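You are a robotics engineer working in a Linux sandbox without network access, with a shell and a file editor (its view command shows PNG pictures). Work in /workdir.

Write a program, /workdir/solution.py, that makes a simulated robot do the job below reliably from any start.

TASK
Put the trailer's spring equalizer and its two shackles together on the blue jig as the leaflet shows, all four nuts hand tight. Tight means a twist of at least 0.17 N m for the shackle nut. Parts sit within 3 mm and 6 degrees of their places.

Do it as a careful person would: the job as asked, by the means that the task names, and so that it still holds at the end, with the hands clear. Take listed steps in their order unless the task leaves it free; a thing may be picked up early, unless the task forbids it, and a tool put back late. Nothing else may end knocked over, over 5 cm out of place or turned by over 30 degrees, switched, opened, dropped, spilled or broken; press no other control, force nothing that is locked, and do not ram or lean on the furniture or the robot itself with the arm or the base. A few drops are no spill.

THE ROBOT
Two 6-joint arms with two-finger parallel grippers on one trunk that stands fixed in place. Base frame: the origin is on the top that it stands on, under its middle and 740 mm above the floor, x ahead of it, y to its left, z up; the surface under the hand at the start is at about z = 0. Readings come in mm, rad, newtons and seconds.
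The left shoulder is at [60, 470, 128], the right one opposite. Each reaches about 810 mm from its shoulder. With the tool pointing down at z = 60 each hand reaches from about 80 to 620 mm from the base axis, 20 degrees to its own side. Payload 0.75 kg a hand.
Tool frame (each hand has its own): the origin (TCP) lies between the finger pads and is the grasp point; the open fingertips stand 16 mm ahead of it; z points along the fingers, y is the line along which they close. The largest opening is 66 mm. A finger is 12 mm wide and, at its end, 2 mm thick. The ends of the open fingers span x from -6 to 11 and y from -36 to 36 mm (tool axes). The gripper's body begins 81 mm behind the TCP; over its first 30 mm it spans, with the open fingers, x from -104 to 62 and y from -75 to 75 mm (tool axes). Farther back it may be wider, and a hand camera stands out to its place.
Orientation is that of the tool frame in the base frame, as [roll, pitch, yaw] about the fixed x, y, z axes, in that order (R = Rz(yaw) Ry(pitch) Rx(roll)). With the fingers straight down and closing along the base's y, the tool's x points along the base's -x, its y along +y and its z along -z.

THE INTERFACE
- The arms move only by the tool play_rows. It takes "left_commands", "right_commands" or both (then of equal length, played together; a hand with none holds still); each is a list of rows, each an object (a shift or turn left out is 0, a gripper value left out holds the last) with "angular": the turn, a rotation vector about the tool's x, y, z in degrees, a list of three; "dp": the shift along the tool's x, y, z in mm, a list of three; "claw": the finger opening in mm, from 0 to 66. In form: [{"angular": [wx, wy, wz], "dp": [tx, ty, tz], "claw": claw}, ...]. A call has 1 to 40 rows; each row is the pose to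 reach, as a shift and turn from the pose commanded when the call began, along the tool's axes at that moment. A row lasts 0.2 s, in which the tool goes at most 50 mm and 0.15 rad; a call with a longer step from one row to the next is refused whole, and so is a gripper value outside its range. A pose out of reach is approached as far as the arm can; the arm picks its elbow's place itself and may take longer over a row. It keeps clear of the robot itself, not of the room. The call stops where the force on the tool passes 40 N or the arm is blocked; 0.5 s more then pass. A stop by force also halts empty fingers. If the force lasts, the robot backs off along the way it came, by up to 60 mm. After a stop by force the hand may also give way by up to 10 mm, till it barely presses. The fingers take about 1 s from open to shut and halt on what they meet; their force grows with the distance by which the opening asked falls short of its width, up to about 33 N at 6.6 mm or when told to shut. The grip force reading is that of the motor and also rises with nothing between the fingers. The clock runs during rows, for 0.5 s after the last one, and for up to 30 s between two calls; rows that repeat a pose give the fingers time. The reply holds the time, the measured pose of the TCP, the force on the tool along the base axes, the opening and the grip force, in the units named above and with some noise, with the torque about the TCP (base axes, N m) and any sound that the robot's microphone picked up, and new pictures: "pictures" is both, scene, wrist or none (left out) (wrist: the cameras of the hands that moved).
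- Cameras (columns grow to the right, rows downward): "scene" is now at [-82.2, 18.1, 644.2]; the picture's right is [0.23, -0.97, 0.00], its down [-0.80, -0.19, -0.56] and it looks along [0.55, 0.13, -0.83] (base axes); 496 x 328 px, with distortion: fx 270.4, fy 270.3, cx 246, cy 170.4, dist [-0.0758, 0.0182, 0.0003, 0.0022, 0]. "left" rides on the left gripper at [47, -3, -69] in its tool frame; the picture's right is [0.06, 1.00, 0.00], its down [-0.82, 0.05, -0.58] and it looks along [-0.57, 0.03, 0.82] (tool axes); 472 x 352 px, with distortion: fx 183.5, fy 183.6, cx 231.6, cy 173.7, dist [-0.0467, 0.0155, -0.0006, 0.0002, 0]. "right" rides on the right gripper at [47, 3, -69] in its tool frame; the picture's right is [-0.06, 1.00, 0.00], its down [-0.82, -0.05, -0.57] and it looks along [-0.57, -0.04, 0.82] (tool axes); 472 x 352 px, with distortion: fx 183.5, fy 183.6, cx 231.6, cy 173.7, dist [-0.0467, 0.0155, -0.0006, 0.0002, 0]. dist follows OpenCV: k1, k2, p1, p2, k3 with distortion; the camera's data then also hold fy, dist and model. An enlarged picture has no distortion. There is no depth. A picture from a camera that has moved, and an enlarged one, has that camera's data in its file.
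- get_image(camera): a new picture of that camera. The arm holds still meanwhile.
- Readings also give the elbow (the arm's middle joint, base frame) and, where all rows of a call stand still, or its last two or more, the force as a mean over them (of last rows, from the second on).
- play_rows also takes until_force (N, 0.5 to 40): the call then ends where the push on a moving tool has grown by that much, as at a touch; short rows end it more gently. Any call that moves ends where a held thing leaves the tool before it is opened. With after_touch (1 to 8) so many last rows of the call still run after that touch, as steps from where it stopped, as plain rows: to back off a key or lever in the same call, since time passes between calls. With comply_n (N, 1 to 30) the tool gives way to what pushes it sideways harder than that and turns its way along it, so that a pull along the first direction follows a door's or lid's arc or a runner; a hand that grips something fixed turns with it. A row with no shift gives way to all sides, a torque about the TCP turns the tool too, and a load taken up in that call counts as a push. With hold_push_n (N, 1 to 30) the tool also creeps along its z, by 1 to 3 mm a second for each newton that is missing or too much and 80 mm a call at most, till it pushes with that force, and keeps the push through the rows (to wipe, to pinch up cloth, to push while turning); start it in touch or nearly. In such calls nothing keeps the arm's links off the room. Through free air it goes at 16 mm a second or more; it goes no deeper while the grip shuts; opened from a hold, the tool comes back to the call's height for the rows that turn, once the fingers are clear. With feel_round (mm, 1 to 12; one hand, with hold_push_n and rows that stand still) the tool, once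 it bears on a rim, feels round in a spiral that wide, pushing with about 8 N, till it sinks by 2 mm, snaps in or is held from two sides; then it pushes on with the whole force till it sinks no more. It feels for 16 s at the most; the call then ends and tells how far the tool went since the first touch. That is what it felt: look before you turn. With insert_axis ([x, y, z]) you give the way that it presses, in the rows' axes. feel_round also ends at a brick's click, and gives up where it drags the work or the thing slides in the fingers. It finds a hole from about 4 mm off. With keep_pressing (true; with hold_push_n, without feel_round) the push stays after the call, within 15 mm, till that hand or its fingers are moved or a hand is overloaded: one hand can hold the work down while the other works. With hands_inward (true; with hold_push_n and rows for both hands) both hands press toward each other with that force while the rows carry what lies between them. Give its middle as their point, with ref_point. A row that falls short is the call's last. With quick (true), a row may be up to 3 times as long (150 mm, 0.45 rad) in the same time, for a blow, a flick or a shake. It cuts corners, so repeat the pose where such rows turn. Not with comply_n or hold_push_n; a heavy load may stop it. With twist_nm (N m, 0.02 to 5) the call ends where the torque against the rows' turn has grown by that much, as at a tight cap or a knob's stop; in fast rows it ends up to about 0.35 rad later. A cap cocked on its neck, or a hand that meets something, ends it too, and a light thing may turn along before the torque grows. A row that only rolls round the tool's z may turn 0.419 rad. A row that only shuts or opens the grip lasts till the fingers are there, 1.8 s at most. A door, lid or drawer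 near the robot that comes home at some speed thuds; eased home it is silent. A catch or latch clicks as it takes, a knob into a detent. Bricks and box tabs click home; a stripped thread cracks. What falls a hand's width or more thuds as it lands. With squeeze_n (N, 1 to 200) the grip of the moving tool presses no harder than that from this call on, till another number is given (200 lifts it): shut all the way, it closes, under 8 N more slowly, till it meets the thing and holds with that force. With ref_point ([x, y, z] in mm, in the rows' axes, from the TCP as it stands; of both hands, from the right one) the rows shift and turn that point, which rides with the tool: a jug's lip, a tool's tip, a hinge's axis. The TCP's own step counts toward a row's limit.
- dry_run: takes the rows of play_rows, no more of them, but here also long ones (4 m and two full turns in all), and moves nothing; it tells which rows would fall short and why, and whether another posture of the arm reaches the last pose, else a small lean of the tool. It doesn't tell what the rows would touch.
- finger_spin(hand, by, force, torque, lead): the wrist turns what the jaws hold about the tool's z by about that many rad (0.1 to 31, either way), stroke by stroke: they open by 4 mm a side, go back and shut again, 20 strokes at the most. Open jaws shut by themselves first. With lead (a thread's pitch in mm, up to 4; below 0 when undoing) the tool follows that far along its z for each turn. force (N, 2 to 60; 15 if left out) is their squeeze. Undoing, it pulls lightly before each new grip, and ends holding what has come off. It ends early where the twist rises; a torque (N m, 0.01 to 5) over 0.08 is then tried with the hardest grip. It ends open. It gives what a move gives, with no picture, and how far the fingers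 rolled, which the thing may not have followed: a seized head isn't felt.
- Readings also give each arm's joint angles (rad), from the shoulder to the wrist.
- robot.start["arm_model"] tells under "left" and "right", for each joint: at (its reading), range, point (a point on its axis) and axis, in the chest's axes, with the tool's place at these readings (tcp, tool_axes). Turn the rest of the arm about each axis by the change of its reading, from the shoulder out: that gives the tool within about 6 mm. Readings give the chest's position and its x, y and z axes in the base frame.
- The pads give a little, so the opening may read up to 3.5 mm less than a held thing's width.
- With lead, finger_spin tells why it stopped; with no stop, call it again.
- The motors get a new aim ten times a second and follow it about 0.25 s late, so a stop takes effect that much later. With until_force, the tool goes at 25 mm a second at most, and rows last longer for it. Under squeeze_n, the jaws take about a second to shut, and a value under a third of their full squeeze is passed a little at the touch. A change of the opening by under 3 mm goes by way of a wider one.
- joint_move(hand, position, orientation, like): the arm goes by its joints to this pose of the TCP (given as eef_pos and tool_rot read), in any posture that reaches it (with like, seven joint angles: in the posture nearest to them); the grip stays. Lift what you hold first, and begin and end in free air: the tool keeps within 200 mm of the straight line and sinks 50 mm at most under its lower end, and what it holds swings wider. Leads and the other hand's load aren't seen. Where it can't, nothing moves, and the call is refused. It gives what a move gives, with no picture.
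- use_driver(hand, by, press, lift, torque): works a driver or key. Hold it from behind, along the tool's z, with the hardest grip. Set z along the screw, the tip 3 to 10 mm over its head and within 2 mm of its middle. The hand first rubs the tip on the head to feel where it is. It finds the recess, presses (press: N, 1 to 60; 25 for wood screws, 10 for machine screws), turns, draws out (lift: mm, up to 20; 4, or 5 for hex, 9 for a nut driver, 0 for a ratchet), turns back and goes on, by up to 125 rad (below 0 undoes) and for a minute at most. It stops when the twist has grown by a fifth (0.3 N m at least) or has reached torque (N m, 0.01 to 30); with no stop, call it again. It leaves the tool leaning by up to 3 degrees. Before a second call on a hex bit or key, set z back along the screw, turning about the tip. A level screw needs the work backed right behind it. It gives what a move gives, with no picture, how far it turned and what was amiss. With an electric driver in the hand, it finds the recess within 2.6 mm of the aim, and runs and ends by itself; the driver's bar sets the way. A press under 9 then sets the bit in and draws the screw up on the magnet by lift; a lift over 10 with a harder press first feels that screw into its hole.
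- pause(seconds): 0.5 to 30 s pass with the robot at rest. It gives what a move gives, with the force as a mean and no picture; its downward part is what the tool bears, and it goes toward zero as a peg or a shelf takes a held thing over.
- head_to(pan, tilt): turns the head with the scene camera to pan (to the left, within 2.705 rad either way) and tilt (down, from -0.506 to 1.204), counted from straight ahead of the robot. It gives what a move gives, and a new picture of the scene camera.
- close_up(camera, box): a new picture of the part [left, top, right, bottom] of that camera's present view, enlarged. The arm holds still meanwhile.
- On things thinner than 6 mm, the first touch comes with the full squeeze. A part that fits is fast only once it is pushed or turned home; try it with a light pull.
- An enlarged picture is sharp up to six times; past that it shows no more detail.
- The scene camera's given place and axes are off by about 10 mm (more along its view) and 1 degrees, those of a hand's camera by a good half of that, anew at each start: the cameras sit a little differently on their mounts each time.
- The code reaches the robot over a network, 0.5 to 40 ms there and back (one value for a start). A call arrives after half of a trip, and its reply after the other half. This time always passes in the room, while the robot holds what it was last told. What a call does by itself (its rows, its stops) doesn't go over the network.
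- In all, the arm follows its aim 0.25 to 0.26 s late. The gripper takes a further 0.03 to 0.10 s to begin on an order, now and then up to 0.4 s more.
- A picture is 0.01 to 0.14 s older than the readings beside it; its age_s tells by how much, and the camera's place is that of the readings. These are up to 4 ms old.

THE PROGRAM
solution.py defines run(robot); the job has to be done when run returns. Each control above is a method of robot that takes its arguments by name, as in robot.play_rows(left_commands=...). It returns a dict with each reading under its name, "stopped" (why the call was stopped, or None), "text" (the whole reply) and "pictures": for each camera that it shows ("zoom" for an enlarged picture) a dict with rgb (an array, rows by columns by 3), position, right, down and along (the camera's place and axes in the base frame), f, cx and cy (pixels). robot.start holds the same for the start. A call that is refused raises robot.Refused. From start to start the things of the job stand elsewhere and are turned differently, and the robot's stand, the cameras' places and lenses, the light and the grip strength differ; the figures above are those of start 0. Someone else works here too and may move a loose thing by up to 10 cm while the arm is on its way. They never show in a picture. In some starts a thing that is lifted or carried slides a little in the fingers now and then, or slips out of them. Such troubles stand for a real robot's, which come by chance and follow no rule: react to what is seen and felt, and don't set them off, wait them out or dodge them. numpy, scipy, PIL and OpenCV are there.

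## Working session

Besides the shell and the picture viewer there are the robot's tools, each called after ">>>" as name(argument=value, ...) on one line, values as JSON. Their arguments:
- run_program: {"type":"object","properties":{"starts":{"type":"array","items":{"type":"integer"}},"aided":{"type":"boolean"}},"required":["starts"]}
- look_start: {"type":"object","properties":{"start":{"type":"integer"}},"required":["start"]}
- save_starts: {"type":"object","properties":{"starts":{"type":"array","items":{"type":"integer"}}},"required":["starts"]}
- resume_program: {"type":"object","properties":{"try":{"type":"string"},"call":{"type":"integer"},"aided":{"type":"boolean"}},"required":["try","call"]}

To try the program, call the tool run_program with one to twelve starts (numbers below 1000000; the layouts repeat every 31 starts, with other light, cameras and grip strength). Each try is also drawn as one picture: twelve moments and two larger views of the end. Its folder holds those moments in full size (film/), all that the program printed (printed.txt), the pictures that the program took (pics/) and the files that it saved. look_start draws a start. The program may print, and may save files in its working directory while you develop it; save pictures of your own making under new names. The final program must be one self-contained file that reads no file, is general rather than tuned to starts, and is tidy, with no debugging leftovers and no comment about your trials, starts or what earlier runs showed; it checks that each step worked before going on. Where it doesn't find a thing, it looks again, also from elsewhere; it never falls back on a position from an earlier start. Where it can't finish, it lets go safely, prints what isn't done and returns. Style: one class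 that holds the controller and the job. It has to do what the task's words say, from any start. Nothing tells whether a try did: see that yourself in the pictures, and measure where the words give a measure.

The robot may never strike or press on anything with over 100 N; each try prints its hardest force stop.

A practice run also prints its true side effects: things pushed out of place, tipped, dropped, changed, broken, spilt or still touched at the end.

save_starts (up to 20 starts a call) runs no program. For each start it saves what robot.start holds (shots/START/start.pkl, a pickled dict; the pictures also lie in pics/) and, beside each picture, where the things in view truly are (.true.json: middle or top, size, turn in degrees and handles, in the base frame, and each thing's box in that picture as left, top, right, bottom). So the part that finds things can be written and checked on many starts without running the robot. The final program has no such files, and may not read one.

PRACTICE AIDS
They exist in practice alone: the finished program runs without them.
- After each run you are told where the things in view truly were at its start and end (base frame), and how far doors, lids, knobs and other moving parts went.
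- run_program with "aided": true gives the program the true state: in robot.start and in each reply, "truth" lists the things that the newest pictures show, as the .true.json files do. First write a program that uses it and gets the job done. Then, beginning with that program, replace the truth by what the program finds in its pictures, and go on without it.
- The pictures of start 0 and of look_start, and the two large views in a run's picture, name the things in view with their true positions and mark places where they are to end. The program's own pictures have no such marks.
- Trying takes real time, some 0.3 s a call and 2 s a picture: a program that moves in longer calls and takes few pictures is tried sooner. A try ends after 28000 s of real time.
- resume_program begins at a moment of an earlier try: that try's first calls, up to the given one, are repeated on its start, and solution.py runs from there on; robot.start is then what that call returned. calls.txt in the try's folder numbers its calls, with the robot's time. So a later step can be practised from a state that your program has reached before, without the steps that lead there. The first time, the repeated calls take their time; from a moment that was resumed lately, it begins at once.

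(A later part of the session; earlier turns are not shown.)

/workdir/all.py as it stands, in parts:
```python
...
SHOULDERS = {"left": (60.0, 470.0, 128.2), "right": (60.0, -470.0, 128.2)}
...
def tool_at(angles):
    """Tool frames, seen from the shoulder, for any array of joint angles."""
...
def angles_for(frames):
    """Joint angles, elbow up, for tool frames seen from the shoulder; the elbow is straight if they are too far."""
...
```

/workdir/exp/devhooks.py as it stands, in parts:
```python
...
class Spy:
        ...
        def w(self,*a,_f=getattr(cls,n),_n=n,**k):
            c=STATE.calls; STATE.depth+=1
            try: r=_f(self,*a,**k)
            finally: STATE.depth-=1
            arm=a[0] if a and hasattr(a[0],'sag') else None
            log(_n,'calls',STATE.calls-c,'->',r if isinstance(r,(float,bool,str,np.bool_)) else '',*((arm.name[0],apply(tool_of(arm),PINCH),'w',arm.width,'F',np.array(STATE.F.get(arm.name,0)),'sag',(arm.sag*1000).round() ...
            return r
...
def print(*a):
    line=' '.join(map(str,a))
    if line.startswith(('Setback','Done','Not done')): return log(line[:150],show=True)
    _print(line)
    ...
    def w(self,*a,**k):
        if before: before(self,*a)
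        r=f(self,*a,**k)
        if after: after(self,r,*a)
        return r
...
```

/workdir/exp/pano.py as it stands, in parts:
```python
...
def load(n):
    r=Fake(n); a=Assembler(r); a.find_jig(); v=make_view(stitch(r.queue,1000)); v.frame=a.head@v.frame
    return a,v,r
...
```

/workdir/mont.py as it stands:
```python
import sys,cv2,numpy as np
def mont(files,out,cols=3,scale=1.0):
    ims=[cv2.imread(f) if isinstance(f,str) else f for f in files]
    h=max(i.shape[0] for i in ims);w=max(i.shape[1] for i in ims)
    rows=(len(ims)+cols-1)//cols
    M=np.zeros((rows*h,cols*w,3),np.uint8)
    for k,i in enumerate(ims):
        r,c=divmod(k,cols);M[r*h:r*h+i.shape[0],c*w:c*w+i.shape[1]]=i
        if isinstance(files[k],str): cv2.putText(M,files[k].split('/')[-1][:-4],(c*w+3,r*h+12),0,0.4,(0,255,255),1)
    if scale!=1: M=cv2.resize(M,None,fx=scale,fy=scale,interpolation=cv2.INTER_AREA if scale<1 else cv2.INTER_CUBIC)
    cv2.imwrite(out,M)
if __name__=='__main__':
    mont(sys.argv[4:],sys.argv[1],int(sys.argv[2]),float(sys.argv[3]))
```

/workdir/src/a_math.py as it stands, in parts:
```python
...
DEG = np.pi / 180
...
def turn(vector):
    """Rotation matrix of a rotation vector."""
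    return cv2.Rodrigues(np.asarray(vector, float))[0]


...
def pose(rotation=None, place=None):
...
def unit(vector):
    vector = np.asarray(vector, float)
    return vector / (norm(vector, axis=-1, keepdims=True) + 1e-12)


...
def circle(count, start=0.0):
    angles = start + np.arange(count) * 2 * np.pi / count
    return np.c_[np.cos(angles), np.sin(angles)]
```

```bash
cd /workdir; cat > exp/stops.py <<'E'
from dev import *
rows=[]
for f in sorted(glob.glob('runs/02[0-9]_*/replies.pkl')):
    R=pickle.load(open(f,'rb'))
    for i,r in enumerate(R):
        if i==0 and f.endswith('34/replies.pkl'): print(type(r), (list(r.keys()) if isinstance(r,dict) else [type(x) for x in r]))
        break
E
./py exp/stops.py; sed -n 1,200p exp/devhooks.py
```

```text
<class 'tuple'> [<class 'str'>, <class 'dict'>, <class 'dict'>]


# ---------------- dev hooks
import pickle, time, os, traceback, base64, zlib
np.set_printoptions(precision=1, suppress=True, linewidth=200, sign=' ', floatmode='fixed')
LOG=open('log.txt','w'); STATE=Record(t=0,n=0,calls=0,last=None,views=[],depth=0,F={})
def log(*a,show=False):
    line='%4d %6.1f '%(STATE.calls,STATE.t)+' '*STATE.depth+' '.join(('%.2f'%x if isinstance(x,float) else str(x)) for x in a); LOG.write(line+'\n'); LOG.flush()
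    if show: print(line)
def g6(a,b): return gap(a,b)*[1,1,1,57.3,57.3,57.3]
_search=search
def search(views,members,guesses,*a,**k):
    t=time.process_time(); r=_search(views,members,guesses,*a,**k)
    if getattr(STATE,'quiet',False): return r
    import sys; who=sys._getframe(1).f_code.co_name+'<'+sys._getframe(2).f_code.co_name
    v=views[0]; im=(255*(np.clip(v.rgb[...,::-1],0,255)/255)**.75).astype(np.uint8).copy()
    for form,local in members:
        for u,w in outline(v,form,r.frame@local,v.screens)[1]: im[int(round(w)),int(round(u))]=(0,0,255)
    cv2.putText(im,'%d %s %.2f'%(STATE.n,who,r.score),(3,14),0,.5,(255,0,255),1); os.makedirs('fit',exist_ok=True); cv2.imwrite('fit/%03d.png'%STATE.n,im)
    log('fit#%d'%STATE.n,who,r.score,r.count,g6(guesses[0],r.frame),'cpu',time.process_time()-t); STATE.n+=1
    return r
class Spy:
    def __init__(s,r): s.r=r; s.start=r.start; s.Refused=r.Refused; s.replies=[]
    def __getattr__(s,n):
        def f(**k):
            r=getattr(s.r,n)(**k); STATE.calls+=1; STATE.t=r.get('time',STATE.t); STATE.last=r; STATE.F.update({k:r[k+'_ft_force'] for k in('left','right') if k+'_ft_force' in r}); STATE.truth=r.get('truth')
            s.replies.append((n,k,{a:b for a,b in r.items() if a!='pictures'}))
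            extra=[l for l in r['text'].split('\n') if not l.startswith(('time','left_','right_','chest','head','left joints','right joints'))]
            if n!='close_up' and (extra or r.get('stopped')): log('  !',n,r.get('stopped'),extra)
            return r
        return f
def trace(cls,*names):
    for n in names:
        def w(self,*a,_f=getattr(cls,n),_n=n,**k):
            c=STATE.calls; STATE.depth+=1
            try: r=_f(self,*a,**k)
            finally: STATE.depth-=1
            arm=a[0] if a and hasattr(a[0],'sag') else None
            log(_n,'calls',STATE.calls-c,'->',r if isinstance(r,(float,bool,str,np.bool_)) else '',*((arm.name[0],apply(tool_of(arm),PINCH),'w',arm.width,'F',np.array(STATE.F.get(arm.name,0)),'sag',(arm.sag*1000).round().astype(int)) if arm else ()))
            return r
        setattr(cls,n,w)
KIND={'link':LINK,'bushing':BUSHING,'equalizer':EQUALIZER,'strap':STRAP,'washer':WASHER,'nut':NUT}
def truth_origin(things): return np.array(max([t['centre'] for t in things if 'strap' in t['name']],key=lambda c:c[1]))*[1,1,0]+[-55,175,0]
def truth_parts(things):
    J=truth_origin(things); out=[]
    for t in things:
        k=KIND[t['name'].split()[-1]]; R=turn(Z*(t['yaw']+(90 if k is not NUT else 0))*DEG)
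        out.append(Record(kind=k,seat=None,tilt=t['tilt'],frame=pose(R,np.array(t['centre'])-J)@pose(None,{'link':[0,0,-41.5],'equalizer':[-20,0,0]}.get(k.name,[0,0,0]))))
    return out
def dump_state(a,name):
    d={k:v for k,v in vars(a).items() if k not in('robot','lenses') and not callable(v)}
    d['lenses']={k:{**v,'rgb':np.zeros(v['rgb'].shape,np.uint8)} for k,v in a.lenses.items()}
    class P(pickle.Pickler):
        def persistent_id(s,o): return next((k.name for k in KINDS if k is o),None)
    import io; b=io.BytesIO(); P(b).dump(d); os.makedirs('state',exist_ok=True); open(f'state/{STATE.calls}.pkl','wb').write(zlib.compress(b.getvalue())); log('STATE',name)
def load_state(cls,robot,blob):
    import io
    class U(pickle.Unpickler):
        def persistent_load(s,n): return KIND[n]
    a=cls.__new__(cls); vars(a).update(U(io.BytesIO(zlib.decompress(zlib.decompress(base64.b64decode(blob))))).load()); a.robot=robot
    a.take_readings(robot.pause(seconds=.5)); return a
_print=print
def print(*a):
    line=' '.join(map(str,a))
    if line.startswith(('Setback','Done','Not done')): return log(line[:150],show=True)
    _print(line)
_find_parts=find_parts
def find_parts(view,sorts,table):
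    STATE.quiet=True; t=time.process_time(); F=_find_parts(view,sorts,table); STATE.quiet=False
    if sorts:
        im=np.clip(view.rgb[...,::-1]*1.2,0,255).astype(np.uint8).copy()
        for p in F:
            for u,w in outline(view,p.kind.shape,p.frame)[1]: im[int(round(w)),int(round(u))]=(0,0,255)
        os.makedirs('fit',exist_ok=True); cv2.imwrite('fit/%03d.jpg'%STATE.n,im); log('parts#%d'%STATE.n,'cpu',time.process_time()-t,'; '.join('%s %.2f %s %d'%(p.kind.name[:2],p.merit,p.frame[:3,3].round().astype(int),np.arccos(min(1,abs(p.frame[2,2])))/DEG) for p in F)); STATE.n+=1
    return F
def _truth(a,part):
    tr=[t for t in (STATE.truth or []) if part.kind.name in t['name']]; m=apply(part.frame,part.kind.shape.middle)
    if not tr: return None
    J=np.r_[(np.round((inv(a.base)[:2,3]-[355,-35])/50)*50+[355,-35]),0]; t=min(tr,key=lambda t:norm(t['centre']-J-m))
    return 'true %s %s %s'%((t['centre']-J).round().astype(int),t['yaw'],t['tilt'])
def _hook(name,after=None,before=None):
    f=getattr(Assembler,name)
    def w(self,*a,**k):
        if before: before(self,*a)
        r=f(self,*a,**k)
        if after: after(self,r,*a)
        return r
    setattr(Assembler,name,w)
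_hook('attempt',before=lambda a,step:dump_state(a,step.__name__))
_hook('deliver',before=lambda a,arm,*r:dump_state(a,'held'))
_hook('take_hold',before=lambda a,p:log('PLAN',p.part.kind.name,p.arm.name,p.part.frame[:3,3],'->',*((p.seat.frame[:3,3],'' if p.seat.final else 'stopover') if hasattr(p,'seat') else ('tow',(p.moves[-1]@p.part.frame)[:3,3])),'tilt',angle_between(p.grip.frame[:3,2],-Z)/DEG,'cost',p.cost))
_hook('locate',after=lambda a,r,arm,part:log('LOCATED',apply(part.frame,part.kind.shape.middle),'tilt',np.arccos(min(1,abs(part.frame[2,2])))/DEG,_truth(a,part)))
_hook('measure_held',after=lambda a,r,arm:log('HELD',apply(arm.held.frame,arm.held.kind.shape.middle),'tilt',np.arccos(min(1,abs(arm.held.frame[2,2])))/DEG,'in',arm.in_hand[:3,3],'w',arm.width,_truth(a,arm.held)))
_hook('check_seat',after=lambda a,r,arm,part,seat:log('SEAT',part.kind.name,r,part.seat is seat,part.frame[:3,3]-seat.frame[:3,3],np.array(misfit(part,seat.seen))*[1,1,57.3],_truth(a,part),show=part.seat is not seat))
_hook('roll',after=lambda a,r,arm,ang:log('roll',ang,r,'q6',arm.angles[5],'M',arm.torque,'w',arm.width))
trace(Assembler,'settle','lower','straight','travel','grip','calibrate','release','slip_over','regrip','twist','jiggle')
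```

```bash
cd /workdir; cat > exp/stops.py <<'E'
from dev import *
rows=[]
for f in sorted(glob.glob('runs/02[0-9]_*/replies.pkl')):
    R=pickle.load(open(f,'rb'))
    for i,(n,k,r) in enumerate(R):
        if n!='play_rows': continue
        h='left' if 'left_commands' in k else 'right'
        fr=inv(pose(None,SHOULDERS[h]))@pose(Rotation.from_euler('xyz',r[h+'_tool_rot']).as_matrix(),r[h+'_eef_pos']); q=angles_for(fr)
        F=np.array(r[h+'_ft_force']); rad=unit(fr[:3,3]*[1,1,0])
        eq=41<r[h+'_width']<43.5 and r[h+'_grip_force']>10
        rows.append((q[2],norm(F),F@rad,eq))
        if r['stopped'] and 'force' in r['stopped']: print(f.split('/')[1],i+1,h,'q',q,'F',F,'rad %.0f'%(F@rad),'eq',eq,r['stopped'][:18],len(k[h+'_commands']),'r %.0f z %.0f'%(norm(fr[:2,3]),fr[2,3]+128))
A=np.array(rows)
for eq in (0,1):
  for lo,hi in zip([.3,.4,.5,.6,.7,.8,.9,1,1.2,1.5],[.4,.5,.6,.7,.8,.9,1,1.2,1.5,3]):
    m=(A[:,0]>=lo)&(A[:,0]<hi)&(A[:,3]==eq)
    if m.any(): print(eq,lo,m.sum(),'|F| mean %.1f max %.1f'%(A[m,1].mean(),A[m,1].max()),'rad min %.1f max %.1f'%(A[m,2].min(),A[m,2].max()))
E
./py exp/stops.py
```

```text
022_start0 302 left q [-0.85  0.74  0.8  -0.11  1.44 -2.4 ] F [-9.6  9.6 -7.1] rad -14 eq True stopped in row 4 ( 4 r 578 z 124
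022_start13 269 left q [-0.95  0.74  0.8  -0.17  1.39 -2.52] F [ 1.2 -2.3  0. ] rad 3 eq True stopped in row 4 ( 7 r 590 z 129
022_start8 171 left q [-0.86  0.56  1.86 -1.92  1.22 -0.88] F [ 1.4 -5.3  0.5] rad 5 eq False stopped in row 32  40 r 532 z 116
023_start0 252 left q [-0.83  0.72  0.83 -0.16  1.42 -2.39] F [-16.1  16.   -9.9] rad -23 eq True stopped in row 4 ( 7 r 577 z 124
023_start6 746 right q [ 0.89  0.94  0.44  0.05  1.74 -0.82] F [16.8 22.   9.7] rad 28 eq False stopped in row 1 ( 1 r 577 z 116
023_start6 761 right q [ 0.9   0.94  0.46  0.06  1.74 -2.84] F [18.4 22.6  9.4] rad 29 eq False stopped in row 1 ( 1 r 573 z 107
025_start34 223 left q [-1.29  0.74  0.76 -0.14  1.54  0.27] F [-2.8 10.6 -5.8] rad -11 eq True stopped in row 40  40 r 566 z 134
025_start34 227 left q [-1.29  0.74  0.91 -0.14  1.41  0.27] F [-0.8  4.  -3.7] rad -4 eq True stopped in row 6 ( 8 r 561 z 88
025_start34 229 left q [-1.29  0.74  0.93 -0.15  1.42  0.28] F [-1.   0.5 -3.7] rad -1 eq True stopped in row 4 ( 4 r 557 z 84
025_start34 233 left q [-1.29  0.74  0.96 -0.14  1.36  0.27] F [-0.4  4.  -2.8] rad -4 eq True stopped in row 5 ( 6 r 561 z 73
025_start34 235 left q [-1.29  0.74  0.98 -0.15  1.35  0.28] F [ 0.2  1.4 -2.5] rad -1 eq True stopped in row 3 ( 4 r 558 z 69
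025_start34 239 left q [-1.27  0.72  0.85 -0.15  1.56  0.29] F [ -7.5  25.5 -11.7] rad -27 eq True stopped in row 8 ( 40 r 547 z 119
025_start34 243 left q [-1.26  0.76  0.63 -0.16  1.76  0.3 ] F [ -9.2  28.4 -15.1] rad -30 eq True stopped in row 7 ( 40 r 544 z 162
025_start34 247 left q [-1.26  0.79  0.58 -0.16  1.81  0.31] F [ -9.1  28.3 -14.9] rad -30 eq True stopped in row 4 ( 40 r 541 z 161
025_start34 251 left q [-1.25  0.81  0.54 -0.16  1.85  0.32] F [ -7.9  23.4 -15.1] rad -25 eq True stopped in row 4 ( 40 r 539 z 161
025_start34 253 left q [-1.26  0.81  0.57 -0.16  1.85  0.31] F [ -8.7  26.5 -13.8] rad -28 eq True stopped in row 3 ( 4 r 534 z 149
025_start34 257 left q [-1.25  0.84  0.51 -0.16  1.9   0.32] F [  4.6 -11.5  -0.6] rad 12 eq True stopped in row 4 ( 40 r 534 z 150
025_start34 259 left q [-1.25  0.85  0.57 -0.16  1.88  0.33] F [ -9.8  27.3 -13.3] rad -29 eq True stopped in row 3 ( 4 r 529 z 132
025_start34 263 left q [-1.25  0.89  0.46 -0.16  1.98  0.32] F [ -7.2  21.  -12.2] rad -22 eq True stopped in row 4 ( 40 r 526 z 143
025_start34 265 left q [-1.25  0.9   0.51 -0.16  1.97  0.32] F [ -9.5  26.9 -12.1] rad -28 eq True stopped in row 3 ( 4 r 522 z 125
025_start34 267 left q [-1.25  0.9   0.56 -0.16  1.95  0.32] F [-10.1  26.3 -10.9] rad -28 eq True stopped in row 3 ( 4 r 517 z 110
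025_start34 269 left q [-1.25  0.92  0.59 -0.17  1.95  0.33] F [-8.9 27.3 -8.8] rad -29 eq True stopped in row 3 ( 4 r 513 z 95
025_start39 283 left q [-0.97  0.84  0.64 -0.11  1.52 -2.52] F [ 2.6 -3.  -2.3] rad 4 eq True stopped in row 4 ( 4 r 589 z 114
025_start45 257 left q [-0.94  0.73  0.8  -0.24  1.39 -2.53] F [-5.9  9.  -4.1] rad -11 eq True stopped in row 6 ( 8 r 591 z 134
0 0.3 2 |F| mean 16.8 max 21.5 rad min -12.0 max 21.5
0 0.4 82 |F| mean 19.8 max 33.9 rad min -29.7 max 33.6
0 0.5 36 |F| mean 18.2 max 34.4 rad min -30.5 max 33.6
0 0.6 47 |F| mean 16.7 max 34.2 rad min -29.4 max 33.7
0 0.7 135 |F| mean 12.1 max 31.5 rad min -27.6 max 31.0
0 0.8 165 |F| mean 10.8 max 31.9 rad min -30.6 max 26.2
0 0.9 424 |F| mean 10.1 max 28.9 rad min -25.1 max 28.9
0 1 702 |F| mean 8.7 max 25.1 rad min -23.9 max 21.7
0 1.2 860 |F| mean 6.6 max 22.9 rad min -17.9 max 18.0
0 1.5 2209 |F| mean 4.7 max 20.0 rad min -15.6 max 14.4
1 0.3 1 |F| mean 25.7 max 25.7 rad min -22.3 max -22.3
1 0.4 3 |F| mean 22.8 max 25.3 rad min -22.1 max 22.5
1 0.5 11 |F| mean 24.8 max 33.3 rad min -29.7 max 26.5
1 0.6 5 |F| mean 14.2 max 33.5 rad min -29.8 max 12.5
1 0.7 17 |F| mean 17.4 max 26.2 rad min -23.9 max 25.7
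1 0.8 13 |F| mean 19.5 max 32.9 rad min -28.9 max 27.6
1 0.9 41 |F| mean 13.7 max 36.0 rad min -23.9 max 35.3
1 1 57 |F| mean 11.2 max 23.0 rad min -19.9 max 22.8
1 1.2 26 |F| mean 10.0 max 19.5 rad min -19.5 max 14.3
1 1.5 113 |F| mean 7.6 max 20.4 rad min -18.0 max 9.9
```

```bash
cd /workdir; cat > exp/stops2.py <<'E'
from dev import *
def taus(h,r):
    fr=inv(pose(None,SHOULDERS[h]))@pose(Rotation.from_euler('xyz',r[h+'_tool_rot']).as_matrix(),r[h+'_eef_pos']); q=angles_for(fr)
    T=tool_at(q+1e-5*np.eye(6)); t0=tool_at(q)
    J=np.array([np.r_[(t[:3,3]-t0[:3,3])/1000,Rotation.from_matrix(t[:3,:3]@t0[:3,:3].T).as_rotvec()] for t in T])/1e-5
    return q,J@np.r_[r[h+'_ft_force'],r[h+'_ft_torque']],J
if __name__=='__main__':
  for run,a,b in (('025_start34',214,243),('025_start39',272,292),('025_start45',250,262)):
    R=pickle.load(open(f'runs/{run}/replies.pkl','rb')); print(run)
    for i in range(a-1,b):
        n,k,r=R[i]
        if n=='close_up': continue
        q,t,J=taus('left',r); print(i+1,n[:5],'STOP' if r['stopped'] else '    ','q',q[[1,2,4]].round(3),'tau',t[:5],'F',norm(r['left_ft_force']).round())
E
PYTHONPATH=exp ./py exp/stops2.py
```

```text
Traceback (most recent call last):
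  File "/workdir/exp/stops2.py", line 1, in <module>
    from dev import *
  File "/workdir/dev.py", line 3, in <module>
    exec(compile(_src,'/workdir/all.py','exec')); open('/workdir/all.py','w').write(_src)
    ~~~~^^^^^^^^^^^^^^^^^^^^^^^^^^^^^^^^^^^^^^^^
  File "/workdir/all.py", line 5, in <module>
    import cv2
ModuleNotFoundError: No module named 'cv2'
```

```bash
cd /workdir; cat py; ./py exp/stops2.py
```

```text
#!/bin/bash
cd /workdir; OMP_NUM_THREADS=1 OPENBLAS_NUM_THREADS=1 PYTHONPATH=/workdir:/workdir/exp:$PYTHONPATH exec python3 "$@"
025_start34
214 play_      q [0.41 1.43 1.21] tau [ 0.52 -0.61 -2.12 -0.11 -1.26] F 7.0
216 play_      q [0.39 1.54 1.11] tau [-0.13  0.02 -0.58 -0.26 -0.23] F 3.0
217 play_      q [0.41 1.56 1.06] tau [ 0.14  0.09 -1.26 -0.13 -0.77] F 5.0
218 play_      q [0.42 1.56 1.07] tau [-0.17  0.24  2.39  0.17  1.51] F 8.0
219 play_      q [0.42 1.56 1.07] tau [ 0.85 -0.36 -1.81 -0.01 -0.92] F 6.0
220 play_      q [0.42 1.56 1.07] tau [ 0.65  0.02 -1.44 -0.07 -0.8 ] F 6.0
221 play_      q [0.37 1.51 1.18] tau [-0.1   3.94  3.43  0.25  0.63] F 9.0
223 play_ STOP q [0.74 0.76 1.54] tau [-0.22  3.32  3.88  0.05  2.4 ] F 12.0
224 pause      q [0.74 0.78 1.53] tau [ 0.85  0.77 -2.21  0.18 -2.74] F 15.0
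225 play_      q [0.74 0.75 1.56] tau [ 0.82  2.9  -2.48  0.26 -4.55] F 24.0
226 joint      q [0.74 0.75 1.57] tau [-0.26  4.83  4.11  0.19  1.58] F 12.0
227 play_ STOP q [0.74 0.91 1.41] tau [0.08 2.4  2.23 0.01 1.03] F 6.0
228 pause      q [0.74 0.93 1.4 ] tau [ 0.3   1.22 -1.6  -0.09 -2.06] F 12.0
229 play_ STOP q [0.74 0.93 1.42] tau [-0.42  1.86  1.09 -0.24 -0.04] F 4.0
230 pause      q [0.74 0.93 1.42] tau [-0.28  1.91  1.48 -0.14  0.33] F 4.0
231 play_      q [0.74 0.88 1.47] tau [-0.29  6.13  3.2   0.25 -0.24] F 12.0
232 joint      q [0.74 0.89 1.47] tau [ 0.13  3.3   1.24  0.2  -0.62] F 7.0
233 play_ STOP q [0.74 0.96 1.36] tau [0.35 1.83 1.85 0.13 0.86] F 5.0
234 pause      q [0.74 0.98 1.34] tau [ 0.01  0.23 -2.4  -0.26 -2.32] F 13.0
235 play_ STOP q [0.74 0.98 1.35] tau [ 0.25  1.71  1.33 -0.01  0.53] F 3.0
236 pause      q [0.74 0.98 1.35] tau [ 0.02  0.89  0.41 -0.16  0.1 ] F 2.0
237 play_      q [0.74 0.97 1.37] tau [ 1.34  1.86 -6.18  0.03 -6.74] F 36.0
238 joint      q [0.74 0.97 1.37] tau [0.1  4.5  3.79 0.32 1.17] F 10.0
239 play_ STOP q [0.72 0.84 1.56] tau [-0.63  6.55  8.67  0.26  5.28] F 29.0
240 pause      q [0.72 0.85 1.55] tau [-0.26  4.9   5.64  0.18  3.1 ] F 18.0
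241 play_      q [0.72 0.79 1.6 ] tau [ 0.1   4.1  -0.33  0.15 -2.9 ] F 16.0
242 joint      q [0.72 0.79 1.6 ] tau [ 0.08  3.22  1.54  0.2  -0.3 ] F 6.0
243 play_ STOP q [0.76 0.63 1.76] tau [-1.    6.92  8.41  0.08  5.68] F 33.0
025_start39
272 play_      q [0.33 1.74 0.99] tau [-0.15 -0.22 -1.24  0.07 -0.54] F 4.0
273 play_      q [0.33 1.74 0.99] tau [-0.55 -0.05 -1.34 -0.09 -0.54] F 5.0
274 play_      q [0.27 1.68 1.1 ] tau [-0.26  3.3   2.69  0.37  0.51] F 7.0
276 play_      q [0.63 0.84 1.52] tau [-0.75  7.14  9.64  0.27  5.95] F 33.0
277 play_      q [0.71 0.7  1.57] tau [ 0.46  1.09 -2.11  0.04 -2.97] F 17.0
280 play_      q [0.84 0.55 1.59] tau [-0.54  5.    3.27 -0.01  0.87] F 10.0
281 play_      q [0.85 0.56 1.58] tau [-0.12 -0.4  -1.17  0.04 -1.14] F 8.0
283 play_ STOP q [0.84 0.64 1.52] tau [ 0.29  1.43  0.21  0.18 -0.58] F 5.0
284 pause      q [0.84 0.67 1.5 ] tau [ 0.52 -1.66 -6.43  0.14 -6.49] F 34.0
285 play_      q [0.81 0.67 1.5 ] tau [ 1.   -3.11 -7.2   0.07 -6.49] F 34.0
286 play_      q [0.8  0.65 1.51] tau [ 0.66 -3.53 -7.26 -0.02 -6.45] F 34.0
287 play_      q [0.79 0.58 1.56] tau [ 0.96 -2.69 -6.6  -0.01 -6.58] F 34.0
288 joint      q [0.79 0.58 1.56] tau [-0.09  0.82  0.82  0.08  0.5 ] F 3.0
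289 play_      q [-0.3   1.69  1.73] tau [ 0.38 -0.37 -0.93  0.28 -0.28] F 3.0
290 play_      q [-0.3   1.69  1.73] tau [0.38 0.   0.61 0.33 0.15] F 3.0
292 play_      q [-0.3   1.69  1.73] tau [ 0.01 -0.25  0.54  0.02  0.36] F 3.0
025_start45
250 play_      q [0.65 0.81 1.47] tau [ 0.56  1.43 -2.21  0.05 -3.11] F 17.0
253 play_      q [0.73 0.71 1.46] tau [-0.84  6.91  7.72  0.49  4.69] F 26.0
254 play_      q [0.75 0.73 1.44] tau [-0.86  5.03  6.26  0.26  4.04] F 22.0
256 play_      q [0.74 0.78 1.4 ] tau [-0.52  6.81  4.51  0.48  0.97] F 13.0
257 play_ STOP q [0.73 0.8  1.39] tau [-0.15  2.27  3.23  0.33  2.18] F 12.0
258 pause      q [0.73 0.8  1.39] tau [-0.83  5.84  7.79  0.5   5.05] F 27.0
259 play_      q [0.72 0.79 1.38] tau [ 1.48 -2.28 -6.8  -0.14 -5.96] F 32.0
260 play_      q [0.72 0.73 1.42] tau [ 1.18 -1.6  -4.55 -0.08 -4.12] F 22.0
261 play_      q [0.71 0.65 1.47] tau [ 0.26 -2.64 -5.03 -0.3  -4.37] F 23.0
262 joint      q [0.71 0.66 1.47] tau [0.02 2.02 1.72 0.26 0.8 ] F 5.0
```

```bash
cd /workdir; cat exp/aims.py; cat exp/fric.py | head -40
```

```text
import sys
from dev import *
np.set_printoptions(precision=1,suppress=True,linewidth=200,sign=' ',floatmode='fixed')
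def series(d,h):
    L=pickle.load(open(d+'/replies.pkl','rb')); out=[]; C=None
    f=sorted(glob.glob(d+'/state/1.pkl'))
    if f: C=tool_at([a for a in pickle.load(open(f[0],'rb'))['arms'] if a['name']==h][0]['aim'])
    for i,(n,k,r) in enumerate(L,1):
        if 'time' not in r: continue
        q=angles_for(pose(Rotation.from_euler('xyz',r[h+'_tool_rot']).as_matrix(),np.array(r[h+'_eef_pos'])-SHOULDERS[h])); U=None
        if n=='joint_move' and k['hand']==h: C=pose(Rotation.from_euler('xyz',k['orientation']).as_matrix(),np.array(k['position'])-SHOULDERS[h]); U=angles_for(C)[None]
        if h+'_commands' in k and C is not None:
            Ts=np.array([C@pose(turn(np.array(w['angular'])*DEG),w['dp']) for w in k[h+'_commands']]); C=Ts[-1]; U=angles_for(Ts)
            if r['stopped']: C=U=None
        out.append(Record(i=i,q=q,U=U,t=r['time'],r=r,k=k))
    return out
def f(a): return ' '.join('%5.1f'%x for x in a*1000)
if __name__=='__main__':
    S=series(sys.argv[1],sys.argv[2])
    for a,b in zip(map(int,sys.argv[3::2]),map(int,sys.argv[4::2])):
        T=[s for s in S if a<=s.i<=b and s.U is not None]; q0=T[-1].q
        for s in T: print(s.i,'%2d'%len(s.U),'u0',f((s.U[-5 if len(s.U)>4 else 0]-q0)[:3]),'| u',f(s.U[-1]-q0),'| q',f(s.q-q0),'| q-u',f((s.q-s.U[-1])[3:]))
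        print()
from dev import *
def jac(q): return np.array([gap(tool_at(q),tool_at(q+1e-5*e))/1e-5 for e in np.eye(6)])*[.001,.001,.001,1,1,1]
if __name__=='__main__':
  for d in ('011_start4','012_start7','013_start7','014_start7'):
    L=pickle.load(open(f'runs/{d}/replies.pkl','rb'))
    for h in SHOULDERS:
        T=[]
        for n,k,r in L:
            if h+'_commands' in k:
                q=angles_for(pose(Rotation.from_euler('xyz',r[h+'_tool_rot']).as_matrix(),np.array(r[h+'_eef_pos'])-SHOULDERS[h]))
                T.append(jac(q)@np.r_[r[h+'_ft_force'],r[h+'_ft_torque']])
        if T: print(d,h,np.percentile(T,3,0),np.percentile(T,97,0))
  fr=np.array([.15,3.,2.,.08,.15,.08]); S=np.array(list(product((-1,1),repeat=6)))*fr
  for z in (25,110):
    for tilt in (-30,0,5,15,30,45):
        row=[]
        for r in (200,300,400,450,500,530,560,580,620,660):
            q=angles_for(pose(turn(-Y*tilt*DEG)@turn(Y*np.pi),(r,0,z-128)))
            row.append('%3d(%.2f,%.1f)'%(norm((S@inv(jac(q)).T)[:,:3],axis=1).max(),q[2],q[4]) if q[2]>.3 else '   -    ')
        print(z,tilt,' '.join(row))
```

```bash
cd /workdir; cat > exp/stops3.py <<'E'
from stops2 import *
import matplotlib; matplotlib.use('Agg')
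E
./py -c "import matplotlib; print('mpl')" 2>&1 | tail -1
cat > exp/stops3.py <<'E'
from stops2 import *
def series(d,h):
    L=pickle.load(open(d+'/replies.pkl','rb')); out=[]; C=None
    for i,(n,k,r) in enumerate(L,1):
        if 'time' not in r or h+'_ft_force' not in r: continue
        U=None
        if n=='joint_move' and k['hand']==h: C=pose(Rotation.from_euler('xyz',k['orientation']).as_matrix(),np.array(k['position'])-SHOULDERS[h]); U=angles_for(C)[None]
        if h+'_commands' in k and C is not None:
            Ts=np.array([C@pose(turn(np.array(w['angular'])*DEG),w['dp']) for w in k[h+'_commands']]); C=Ts[-1]; U=angles_for(Ts)
            if r['stopped'] or 'out of reach' in r['text']: C=None
        if U is not None:
            q,t,J=taus(h,r); out.append(Record(i=i,q=q,U=U,tau=t,J=J,r=r,stopped=C is None,F=np.array(r[h+'_ft_force']),M=np.array(r[h+'_ft_torque']),eq=41<r[h+'_width']<43.5 and r[h+'_grip_force']>10))
    return out
if __name__=='__main__':
    im=np.full((3*300,4*300,3),255,np.uint8)
    for c,run in enumerate(('025_start39','025_start45','023_start0','023_start6')):
        S=[s for s in series('runs/'+run,'left') if not s.stopped]
        for s in S:
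            # force taken to act at the wrist centre
            t=s.J[:,:3]@s.F; d=s.q-s.U[-1]
            for j,v in enumerate((t[0],t[1]-t[4],t[2]-t[4])):
                cv2.circle(im,(int(c*300+150+d[j]*1000*(8,3,6)[j]-(0,70,40)[j]),int(j*300+150-v*30)),1,(0,0,255) if s.eq else (255,0,0) if s.q[2]<1 else (0,0,0),-1)
    for k in range(4): im[:,k*300]=0
    for k in range(3): im[k*300]=0; im[k*300+150]=200
    cv2.imwrite('pics/a.png',im)
E
./py exp/stops3.py
```

```text
ModuleNotFoundError: No module named 'matplotlib'
```

View /workdir/pics/a.png

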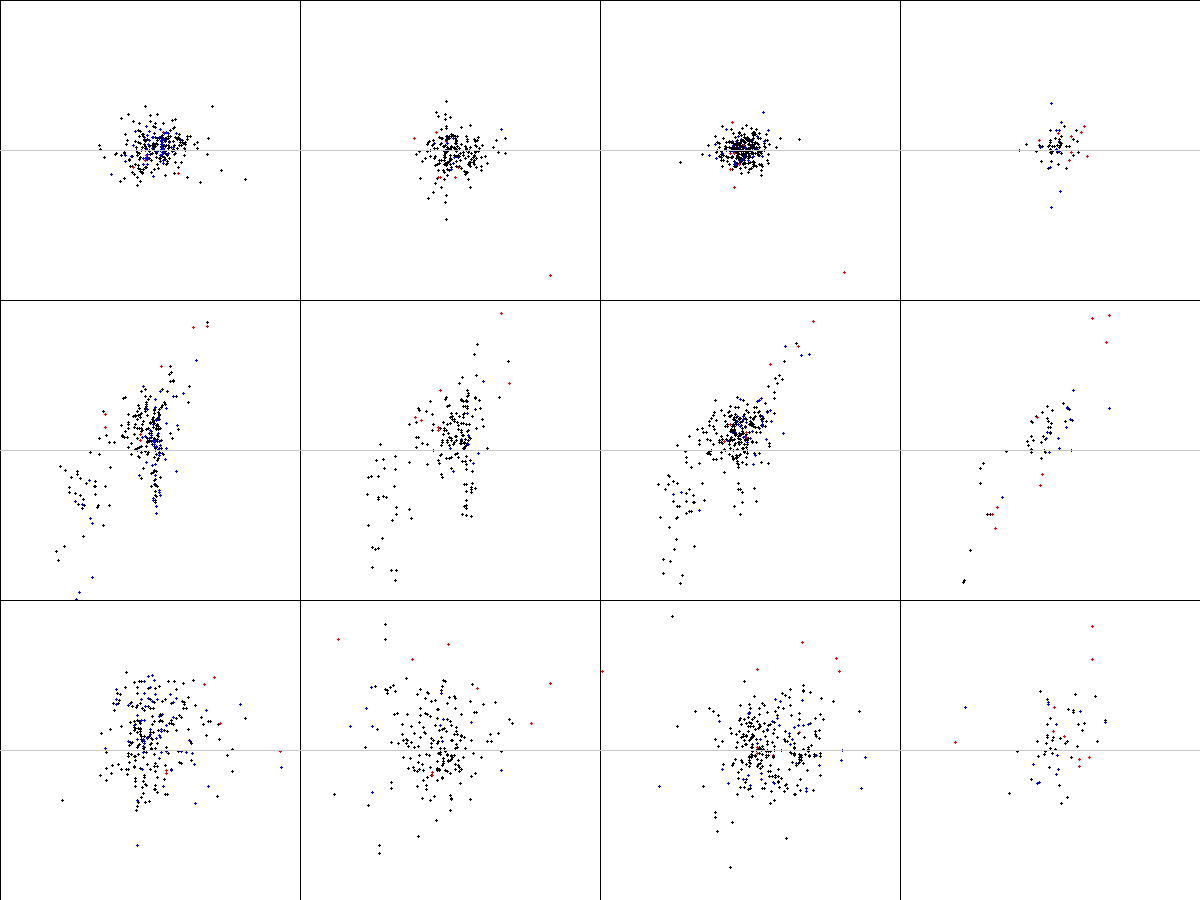

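```bash
cd /workdir; cat > exp/stops4.py <<'E'
from stops3 import *
im=np.full((2*300,4*300,3),255,np.uint8)
for run in ('025_start39','025_start45','023_start0','023_start6','025_start34'):
  for h in SHOULDERS:
    S=series('runs/'+run,h); T=[]
    for p,s in zip(S,S[1:]):
        if s.stopped or p.stopped: continue
        t=s.J[:,:3]@s.F; d=(s.q-p.q)*1000; du=(s.U[-1]-(s.U[-2] if len(s.U)>1 else p.U[-1]))*1000
        if s.q[2]>1.1 and not s.eq: T.append((t[0],t[1]-t[4],t[2]-t[4]))
        for j in (1,2):
            v=t[j]-t[4]; col=(0,0,255) if s.eq else (255,0,0) if s.q[2]<1 else (0,0,0)
            for c,x in enumerate((np.arcsinh(d[j]*3)*16,np.arcsinh(du[j])*25,(t[3-j]-t[4])*30,(s.q[2]-1.4)*120)):
                cv2.circle(im,(int(c*300+150+x),int((j-1)*300+150-v*30)),1,col,-1)
    print(run,h,np.percentile(T,3,0),np.percentile(T,97,0))
for k in range(4): im[:,k*300]=0
for k in range(2): im[k*300]=0; im[k*300+150]=200
cv2.imwrite('pics/a.png',im)
E
./py exp/stops4.py
```

```text
025_start39 left [-0.95 -1.89 -1.69] [0.97 2.02 2.21]
025_start39 right [-0.66 -1.75 -1.69] [0.54 1.28 1.75]
025_start45 left [-1.42 -3.26 -1.64] [1.09 2.01 2.01]
025_start45 right [-0.7  -3.26 -1.72] [0.61 1.68 2.07]
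023_start0 left [-0.62 -3.37 -1.71] [0.59 2.14 1.57]
023_start0 right [-0.68 -4.41 -1.38] [0.49 1.47 1.91]
023_start6 left [-0.47 -4.34 -1.58] [0.66 1.25 1.86]
023_start6 right [-0.54 -2.62 -1.87] [0.65 1.67 2.1 ]
025_start34 left [-1.01 -1.71 -1.18] [0.89 1.94 1.58]
025_start34 right [-0.37 -2.01 -1.15] [0.7  1.94 1.94]
```

View /workdir/pics/a.png

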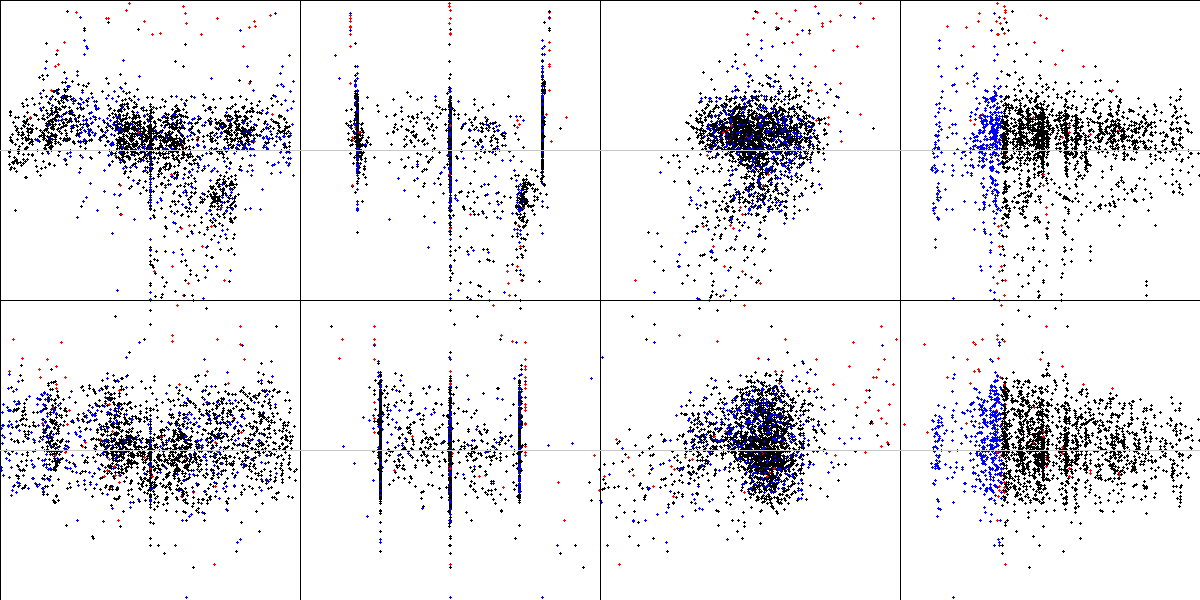

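```bash
cd /workdir; cat exp/dry2.py; ls runs | tr '\n' ' '; grep -l dry_run runs/*/calls.txt; for f in $(grep -l dry_run runs/*/calls.txt); do head -c 1200 $(dirname $f)/printed.txt; done
```

```text
from dev import *
import re
res=pickle.load(open('runs/024_start34/dry.pkl','rb'))
D=[]
for c,hd,z,sl,yaw,F,t in res:
    m=re.search(r"row (\d+): the arm would meet the robot's body; short by ([\d.]+)",t)
    if m and int(m.group(1))>1:
        k=int(m.group(1))-1; f=shifted(F[k],unit(F[0][:3,3]-F[1][:3,3])*min(10,float(m.group(2)))); D.append((c,f))
for c,cands in (((60,-470),[(r,h,r2,h2) for r in range(100,140,3) for h in range(50,110,10) for r2 in (68,) for h2 in (10,20,30,40)]),((0,0),[(r,h,r2,h2) for r in range(40,80,4) for h in range(50,130,10) for r2 in (24,30,36) for h2 in (10,20,30,40)])):
  for w in (44,):
    F=np.array([f for cc,f in D if cc==c]); out=[]
    for r,h,r2,h2 in cands:
        S=shape(rod(*c,r,h2,h),rod(*c,r2,0,150),rod(*c,102,0,12)) if c[0] else shape(rod(0,0,55,0,15),rod(0,0,r,h2,h),hull([(x - z / 4, y, z) for x, y in r2 * circle(8) for z in (0, 480)], 20))
        room=clearance([(S,np.eye(4))],F,hand_balls(w))-2; out.append((room.std(),room.mean(),room.min(),room.max(),r,h,r2,h2))
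    print(c,w,np.array(sorted(out,key=lambda o:np.hypot(o[0],o[1]))[:3]))
002_start1 003_start0 004_start1 004_start5 004_start7 004_start8 005_start11 005_start2 005_start5 006_start5 007_start5 008_start0 009_start0 010_start7 011_start4 011_start7 012_start7 013_start7 014_start7 015_start7 016_start7 017_start7 018_start7 019_start7 020_start7 021_start0 021_start1 021_start13 021_start14 021_start15 021_start3 021_start4 021_start5 021_start6 021_start8 022_start0 022_start13 022_start6 022_start8 023_start0 023_start10 023_start6 023_start8 024_start31 024_start32 024_start33 024_start34 024_start35 024_start36 024_start46 024_start8 025_start34 025_start36 025_start39 025_start45 runs/006_start5/calls.txt
runs/024_start34/calls.txt
every row is in reach
left hand would fall short: row 1 (row 1: the arm is stretched; short by 289.0 mm and 0.0 rad; no clear posture reaches the last pose from here)
right hand would fall short: row 13, 14, 15 (row 13: the arm would meet the robot's body; short by 8.0 mm and 0.0 rad; no clear posture reaches the last pose from here)
```

```bash
cd /workdir; W=170 ./lg 025_start45 240 345 "PLAN|Setback|LOCATED|HELD|SEAT|slip_over|release|lower|straight" | head -70; echo;  W=170 ./lg 025_start39 276 312 "PLAN|Setback|LOCATED|HELD|SEAT|slip_over|release|lower|straight"
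```

```text
 240 393.8 LOCATED [54.3 392.5 29.3] tilt 0.14 true [58 392 31] -111.0 0
 243 398.7 straight calls 1 -> l [43.7 395.5 48.3] w 52.10 F [-3.9 -0.1 -3.7] sag [1 18 5 -1 1 0]
 244 399.8 lower calls 1 -> l [44.0 396.0 44.5] w 52.10 F [-6.1 0.5 4.6] sag [1 18 5 -1 1 0]
 248 404.0 HELD [52.2 393.4 72.3] tilt 0.52 in [-1.5 10.4 26.2] w 43.00 true [56 393 74] -111.0 1
 251 413.7 HELD [28.2 25.4 141.7] tilt 1.15 in [-1.6 10.4 26.2] w 43.00 true [28 25 142] -90.0 1
 254 418.1 lower calls 1 -> l [18.5 -0.8 124.3] w 43.00 F [-11.8 16.2 -9.5] sag [0 41 7 4 2 -1]
 255 418.1 HELD [28.2 0.8 109.2] tilt 1.49 in [-1.6 10.4 26.2] w 43.00 true [28 1 110] -90.0 1
 255 418.1 slip_over calls 3 -> True l [19.0 -1.0 124.3] w 43.00 F [-11.8 16.2 -9.5] sag [0 41 7 4 2 -1]
 256 419.4 straight calls 1 -> l [19.9 -0.5 115.2] w 43.00 F [-2.7 2.5 -12.0] sag [0 46 7 4 3 0]
 257 421.0 Setback: the left arm did not get there (stopped in row 6 (left hand): the force on the tool passed its limit at 40 N (the readings are from after the
 260 425.0 straight calls 1 -> l [20.9 -4.9 146.0] w 52.10 F [13.1 -17.2 4.5] sag [0 30 7 4 3 0]
 260 425.0 release calls 2 -> l [20.9 -4.9 146.0] w 52.10 F [13.1 -17.2 4.5] sag [0 30 7 4 3 0]
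 261 426.3 straight calls 1 -> l [20.6 -6.3 175.8] w 52.10 F [12.0 -18.6 7.4] sag [0 30 7 4 3 0]
 265 436.6 SEAT equalizer True False [-0.2 1.1 43.9] [1.0 44.7 0.3] true [29 2 100] -90.0 0
 265 436.6 PLAN equalizer right [9.8 1.1 99.9] -> [10.0 0.0 56.0] tilt 8.00 cost 3.41
 267 439.9 LOCATED [30.1 0.8 99.3] tilt 0.83 true [29 2 100] -90.0 0
 270 444.8 straight calls 1 -> r [18.7 0.9 119.1] w 52.10 F [-4.2 -6.7 -2.8] sag [1 19 16 1 -6 3]
 271 445.9 lower calls 1 -> r [18.8 0.7 113.4] w 52.10 F [-6.4 -8.5 -0.9] sag [1 19 16 1 -6 3]
 274 449.2 straight calls 1 -> r [19.1 -2.4 122.1] w 42.00 F [0.7 -0.4 -8.1] sag [1 35 17 0 -5 4]
 283 460.7 lower calls 3 -> r [18.7 -0.2 113.3] w 42.00 F [-11.3 -16.4 4.8] sag [2 37 22 1 -4 2]
 284 460.7 HELD [28.6 0.1 99.7] tilt 0.79 in [5.5 9.9 25.7] w 42.00 true [28 1 100] -90.0 1
 288 466.3 lower calls 3 -> r [19.5 0.2 113.4] w 42.00 F [-12.7 -17.9 1.7] sag [2 39 22 0 -4 2]
 289 466.3 HELD [29.0 0.5 99.6] tilt 0.61 in [5.4 9.9 25.8] w 42.00 true [28 1 100] -91.0 0
 294 472.6 lower calls 3 -> r [19.7 0.5 113.4] w 42.00 F [-7.1 -10.0 5.0] sag [2 42 19 0 -1 2]
 295 472.6 HELD [29.5 0.6 99.5] tilt 0.56 in [5.2 9.9 25.9] w 42.00 true [28 2 100] -90.0 0
 300 478.9 lower calls 3 -> r [20.2 1.7 113.7] w 42.00 F [-5.8 -7.9 8.1] sag [2 43 17 -1 0 3]
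 301 478.9 HELD [30.1 2.1 99.6] tilt 0.55 in [5.1 9.9 25.8] w 42.00 true [29 3 100] -91.0 0
 301 478.9 slip_over calls 27 -> False r [20.1 2.1 113.5] w 42.00 F [-5.8 -7.9 8.1] sag [2 43 17 -1 0 3]
 303 481.3 straight calls 1 -> r [19.8 2.4 117.4] w 51.10 F [-4.9 -5.2 -6.4] sag [2 27 17 -1 0 3]
 303 481.3 release calls 2 -> r [19.8 2.4 117.4] w 51.10 F [-4.9 -5.2 -6.4] sag [2 27 17 -1 0 3]
 305 483.4 SEAT equalizer False False [-0.6 0.2 -0.9] [0.0 0.0 0.0] true [33 5 103] -89.0 8
 307 486.5 SEAT equalizer True True [0.9 0.0 -0.4] [1.5 0.5 0.9] true [30 1 56] -91.0 0
 322 492.6 PLAN strap right [55.7 -175.7 22.0] -> [-23.0 73.0 81.0] tilt 30.00 cost 3.35
 324 503.0 LOCATED [54.4 -176.3 21.8] tilt 0.20 true [55 -175 22] -90.0 0
 327 507.2 straight calls 1 -> r [54.9 -176.2 26.0] w 53.90 F [-2.7 -4.4 -2.1] sag [2 14 14 0 3 6]
 328 508.4 lower calls 1 -> r [54.0 -176.1 20.9] w 53.90 F [-2.5 -2.6 4.7] sag [2 14 14 0 3 6]
 332 512.6 HELD [54.2 -175.8 61.0] tilt 0.32 in [1.9 -0.1 10.8] w 30.80 true [55 -174 61] -90.0 0
 334 519.8 HELD [1.4 74.0 127.1] tilt 0.70 in [2.0 -0.1 10.7] w 30.80 true [0 75 126] -90.0 0
 338 525.1 lower calls 1 -> r [-21.8 72.6 98.5] w 30.80 F [-0.5 -2.9 2.6] sag [2 25 14 5 1 3]
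 339 525.1 HELD [-21.1 72.8 100.7] tilt 0.16 in [2.0 -0.1 10.7] w 30.80 true [-23 73 100] -91.0 0
 339 525.1 slip_over calls 3 -> True r [-21.8 72.8 98.8] w 30.80 F [-0.5 -2.9 2.6] sag [2 25 14 5 1 3]
 340 526.9 straight calls 1 -> r [-22.2 73.1 82.3] w 30.80 F [-1.1 -2.8 -1.8] sag [2 25 14 5 1 3]
 341 528.0 lower calls 1 -> r [-22.1 72.9 80.2] w 30.80 F [1.7 6.2 4.6] sag [2 25 14 5 1 3]
 343 531.1 straight calls 1 -> r [-22.1 73.5 119.1] w 43.00 F [4.7 10.1 1.0] sag [2 25 14 5 1 3]
 343 531.1 release calls 2 -> r [-22.1 73.5 119.1] w 43.00 F [4.7 10.1 1.0] sag [2 25 14 5 1 3]
 345 532.8 SEAT strap True True [2.0 -0.0 0.8] [0.9 1.1 0.4] true [-22 73 81] -91.0 0
 345 532.8 PLAN strap right [55.7 -240.8 22.0] -> [-23.0 -73.0 81.0] tilt 0.00 cost 2.23

 278 446.1 HELD [29.8 26.2 146.1] tilt 0.62 in [-0.7 10.4 25.9] w 42.70 true [31 27 146] -90.0 1
 281 451.1 lower calls 1 -> l [20.6 -1.8 130.0] w 42.70 F [3.8 -6.4 1.4] sag [0 40 15 3 -2 -1]
 282 451.1 HELD [29.3 -0.9 115.2] tilt 0.79 in [-0.5 10.6 25.9] w 42.70 true [31 0 115] -90.0 1
 282 451.1 slip_over calls 3 -> True l [19.9 -1.9 129.8] w 42.70 F [3.8 -6.4 1.4] sag [0 40 15 3 -2 -1]
 283 452.7 Setback: the left arm did not get there (stopped in row 4 (left hand): the force on the tool passed its limit at 40 N (the readings are from after the
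 286 456.6 straight calls 1 -> l [17.9 -1.8 132.3] w 51.30 F [18.7 -27.4 7.1] sag [0 24 15 3 -2 -1]
 286 456.6 release calls 2 -> l [17.9 -1.8 132.3] w 51.30 F [18.7 -27.4 7.1] sag [0 24 15 3 -2 -1]
 287 457.9 straight calls 1 -> l [16.6 -2.1 155.9] w 51.30 F [19.3 -27.6 7.0] sag [0 24 15 3 -2 -1]
 291 468.4 SEAT equalizer True True [-0.2 -0.2 -0.5] [0.9 0.6 0.9] true [30 0 56] -90.0 0
 306 473.9 PLAN strap right [55.7 -240.7 22.0] -> [-23.0 73.0 81.0] tilt 30.00 cost 3.39
 308 482.5 LOCATED [55.5 -239.7 23.0] tilt 0.18 true [55 -240 22] -90.0 0
 311 486.7 straight calls 1 -> r [56.3 -240.4 26.4] w 53.90 F [0.3 0.2 -2.8] sag [2 20 12 -14 -4 15]
```

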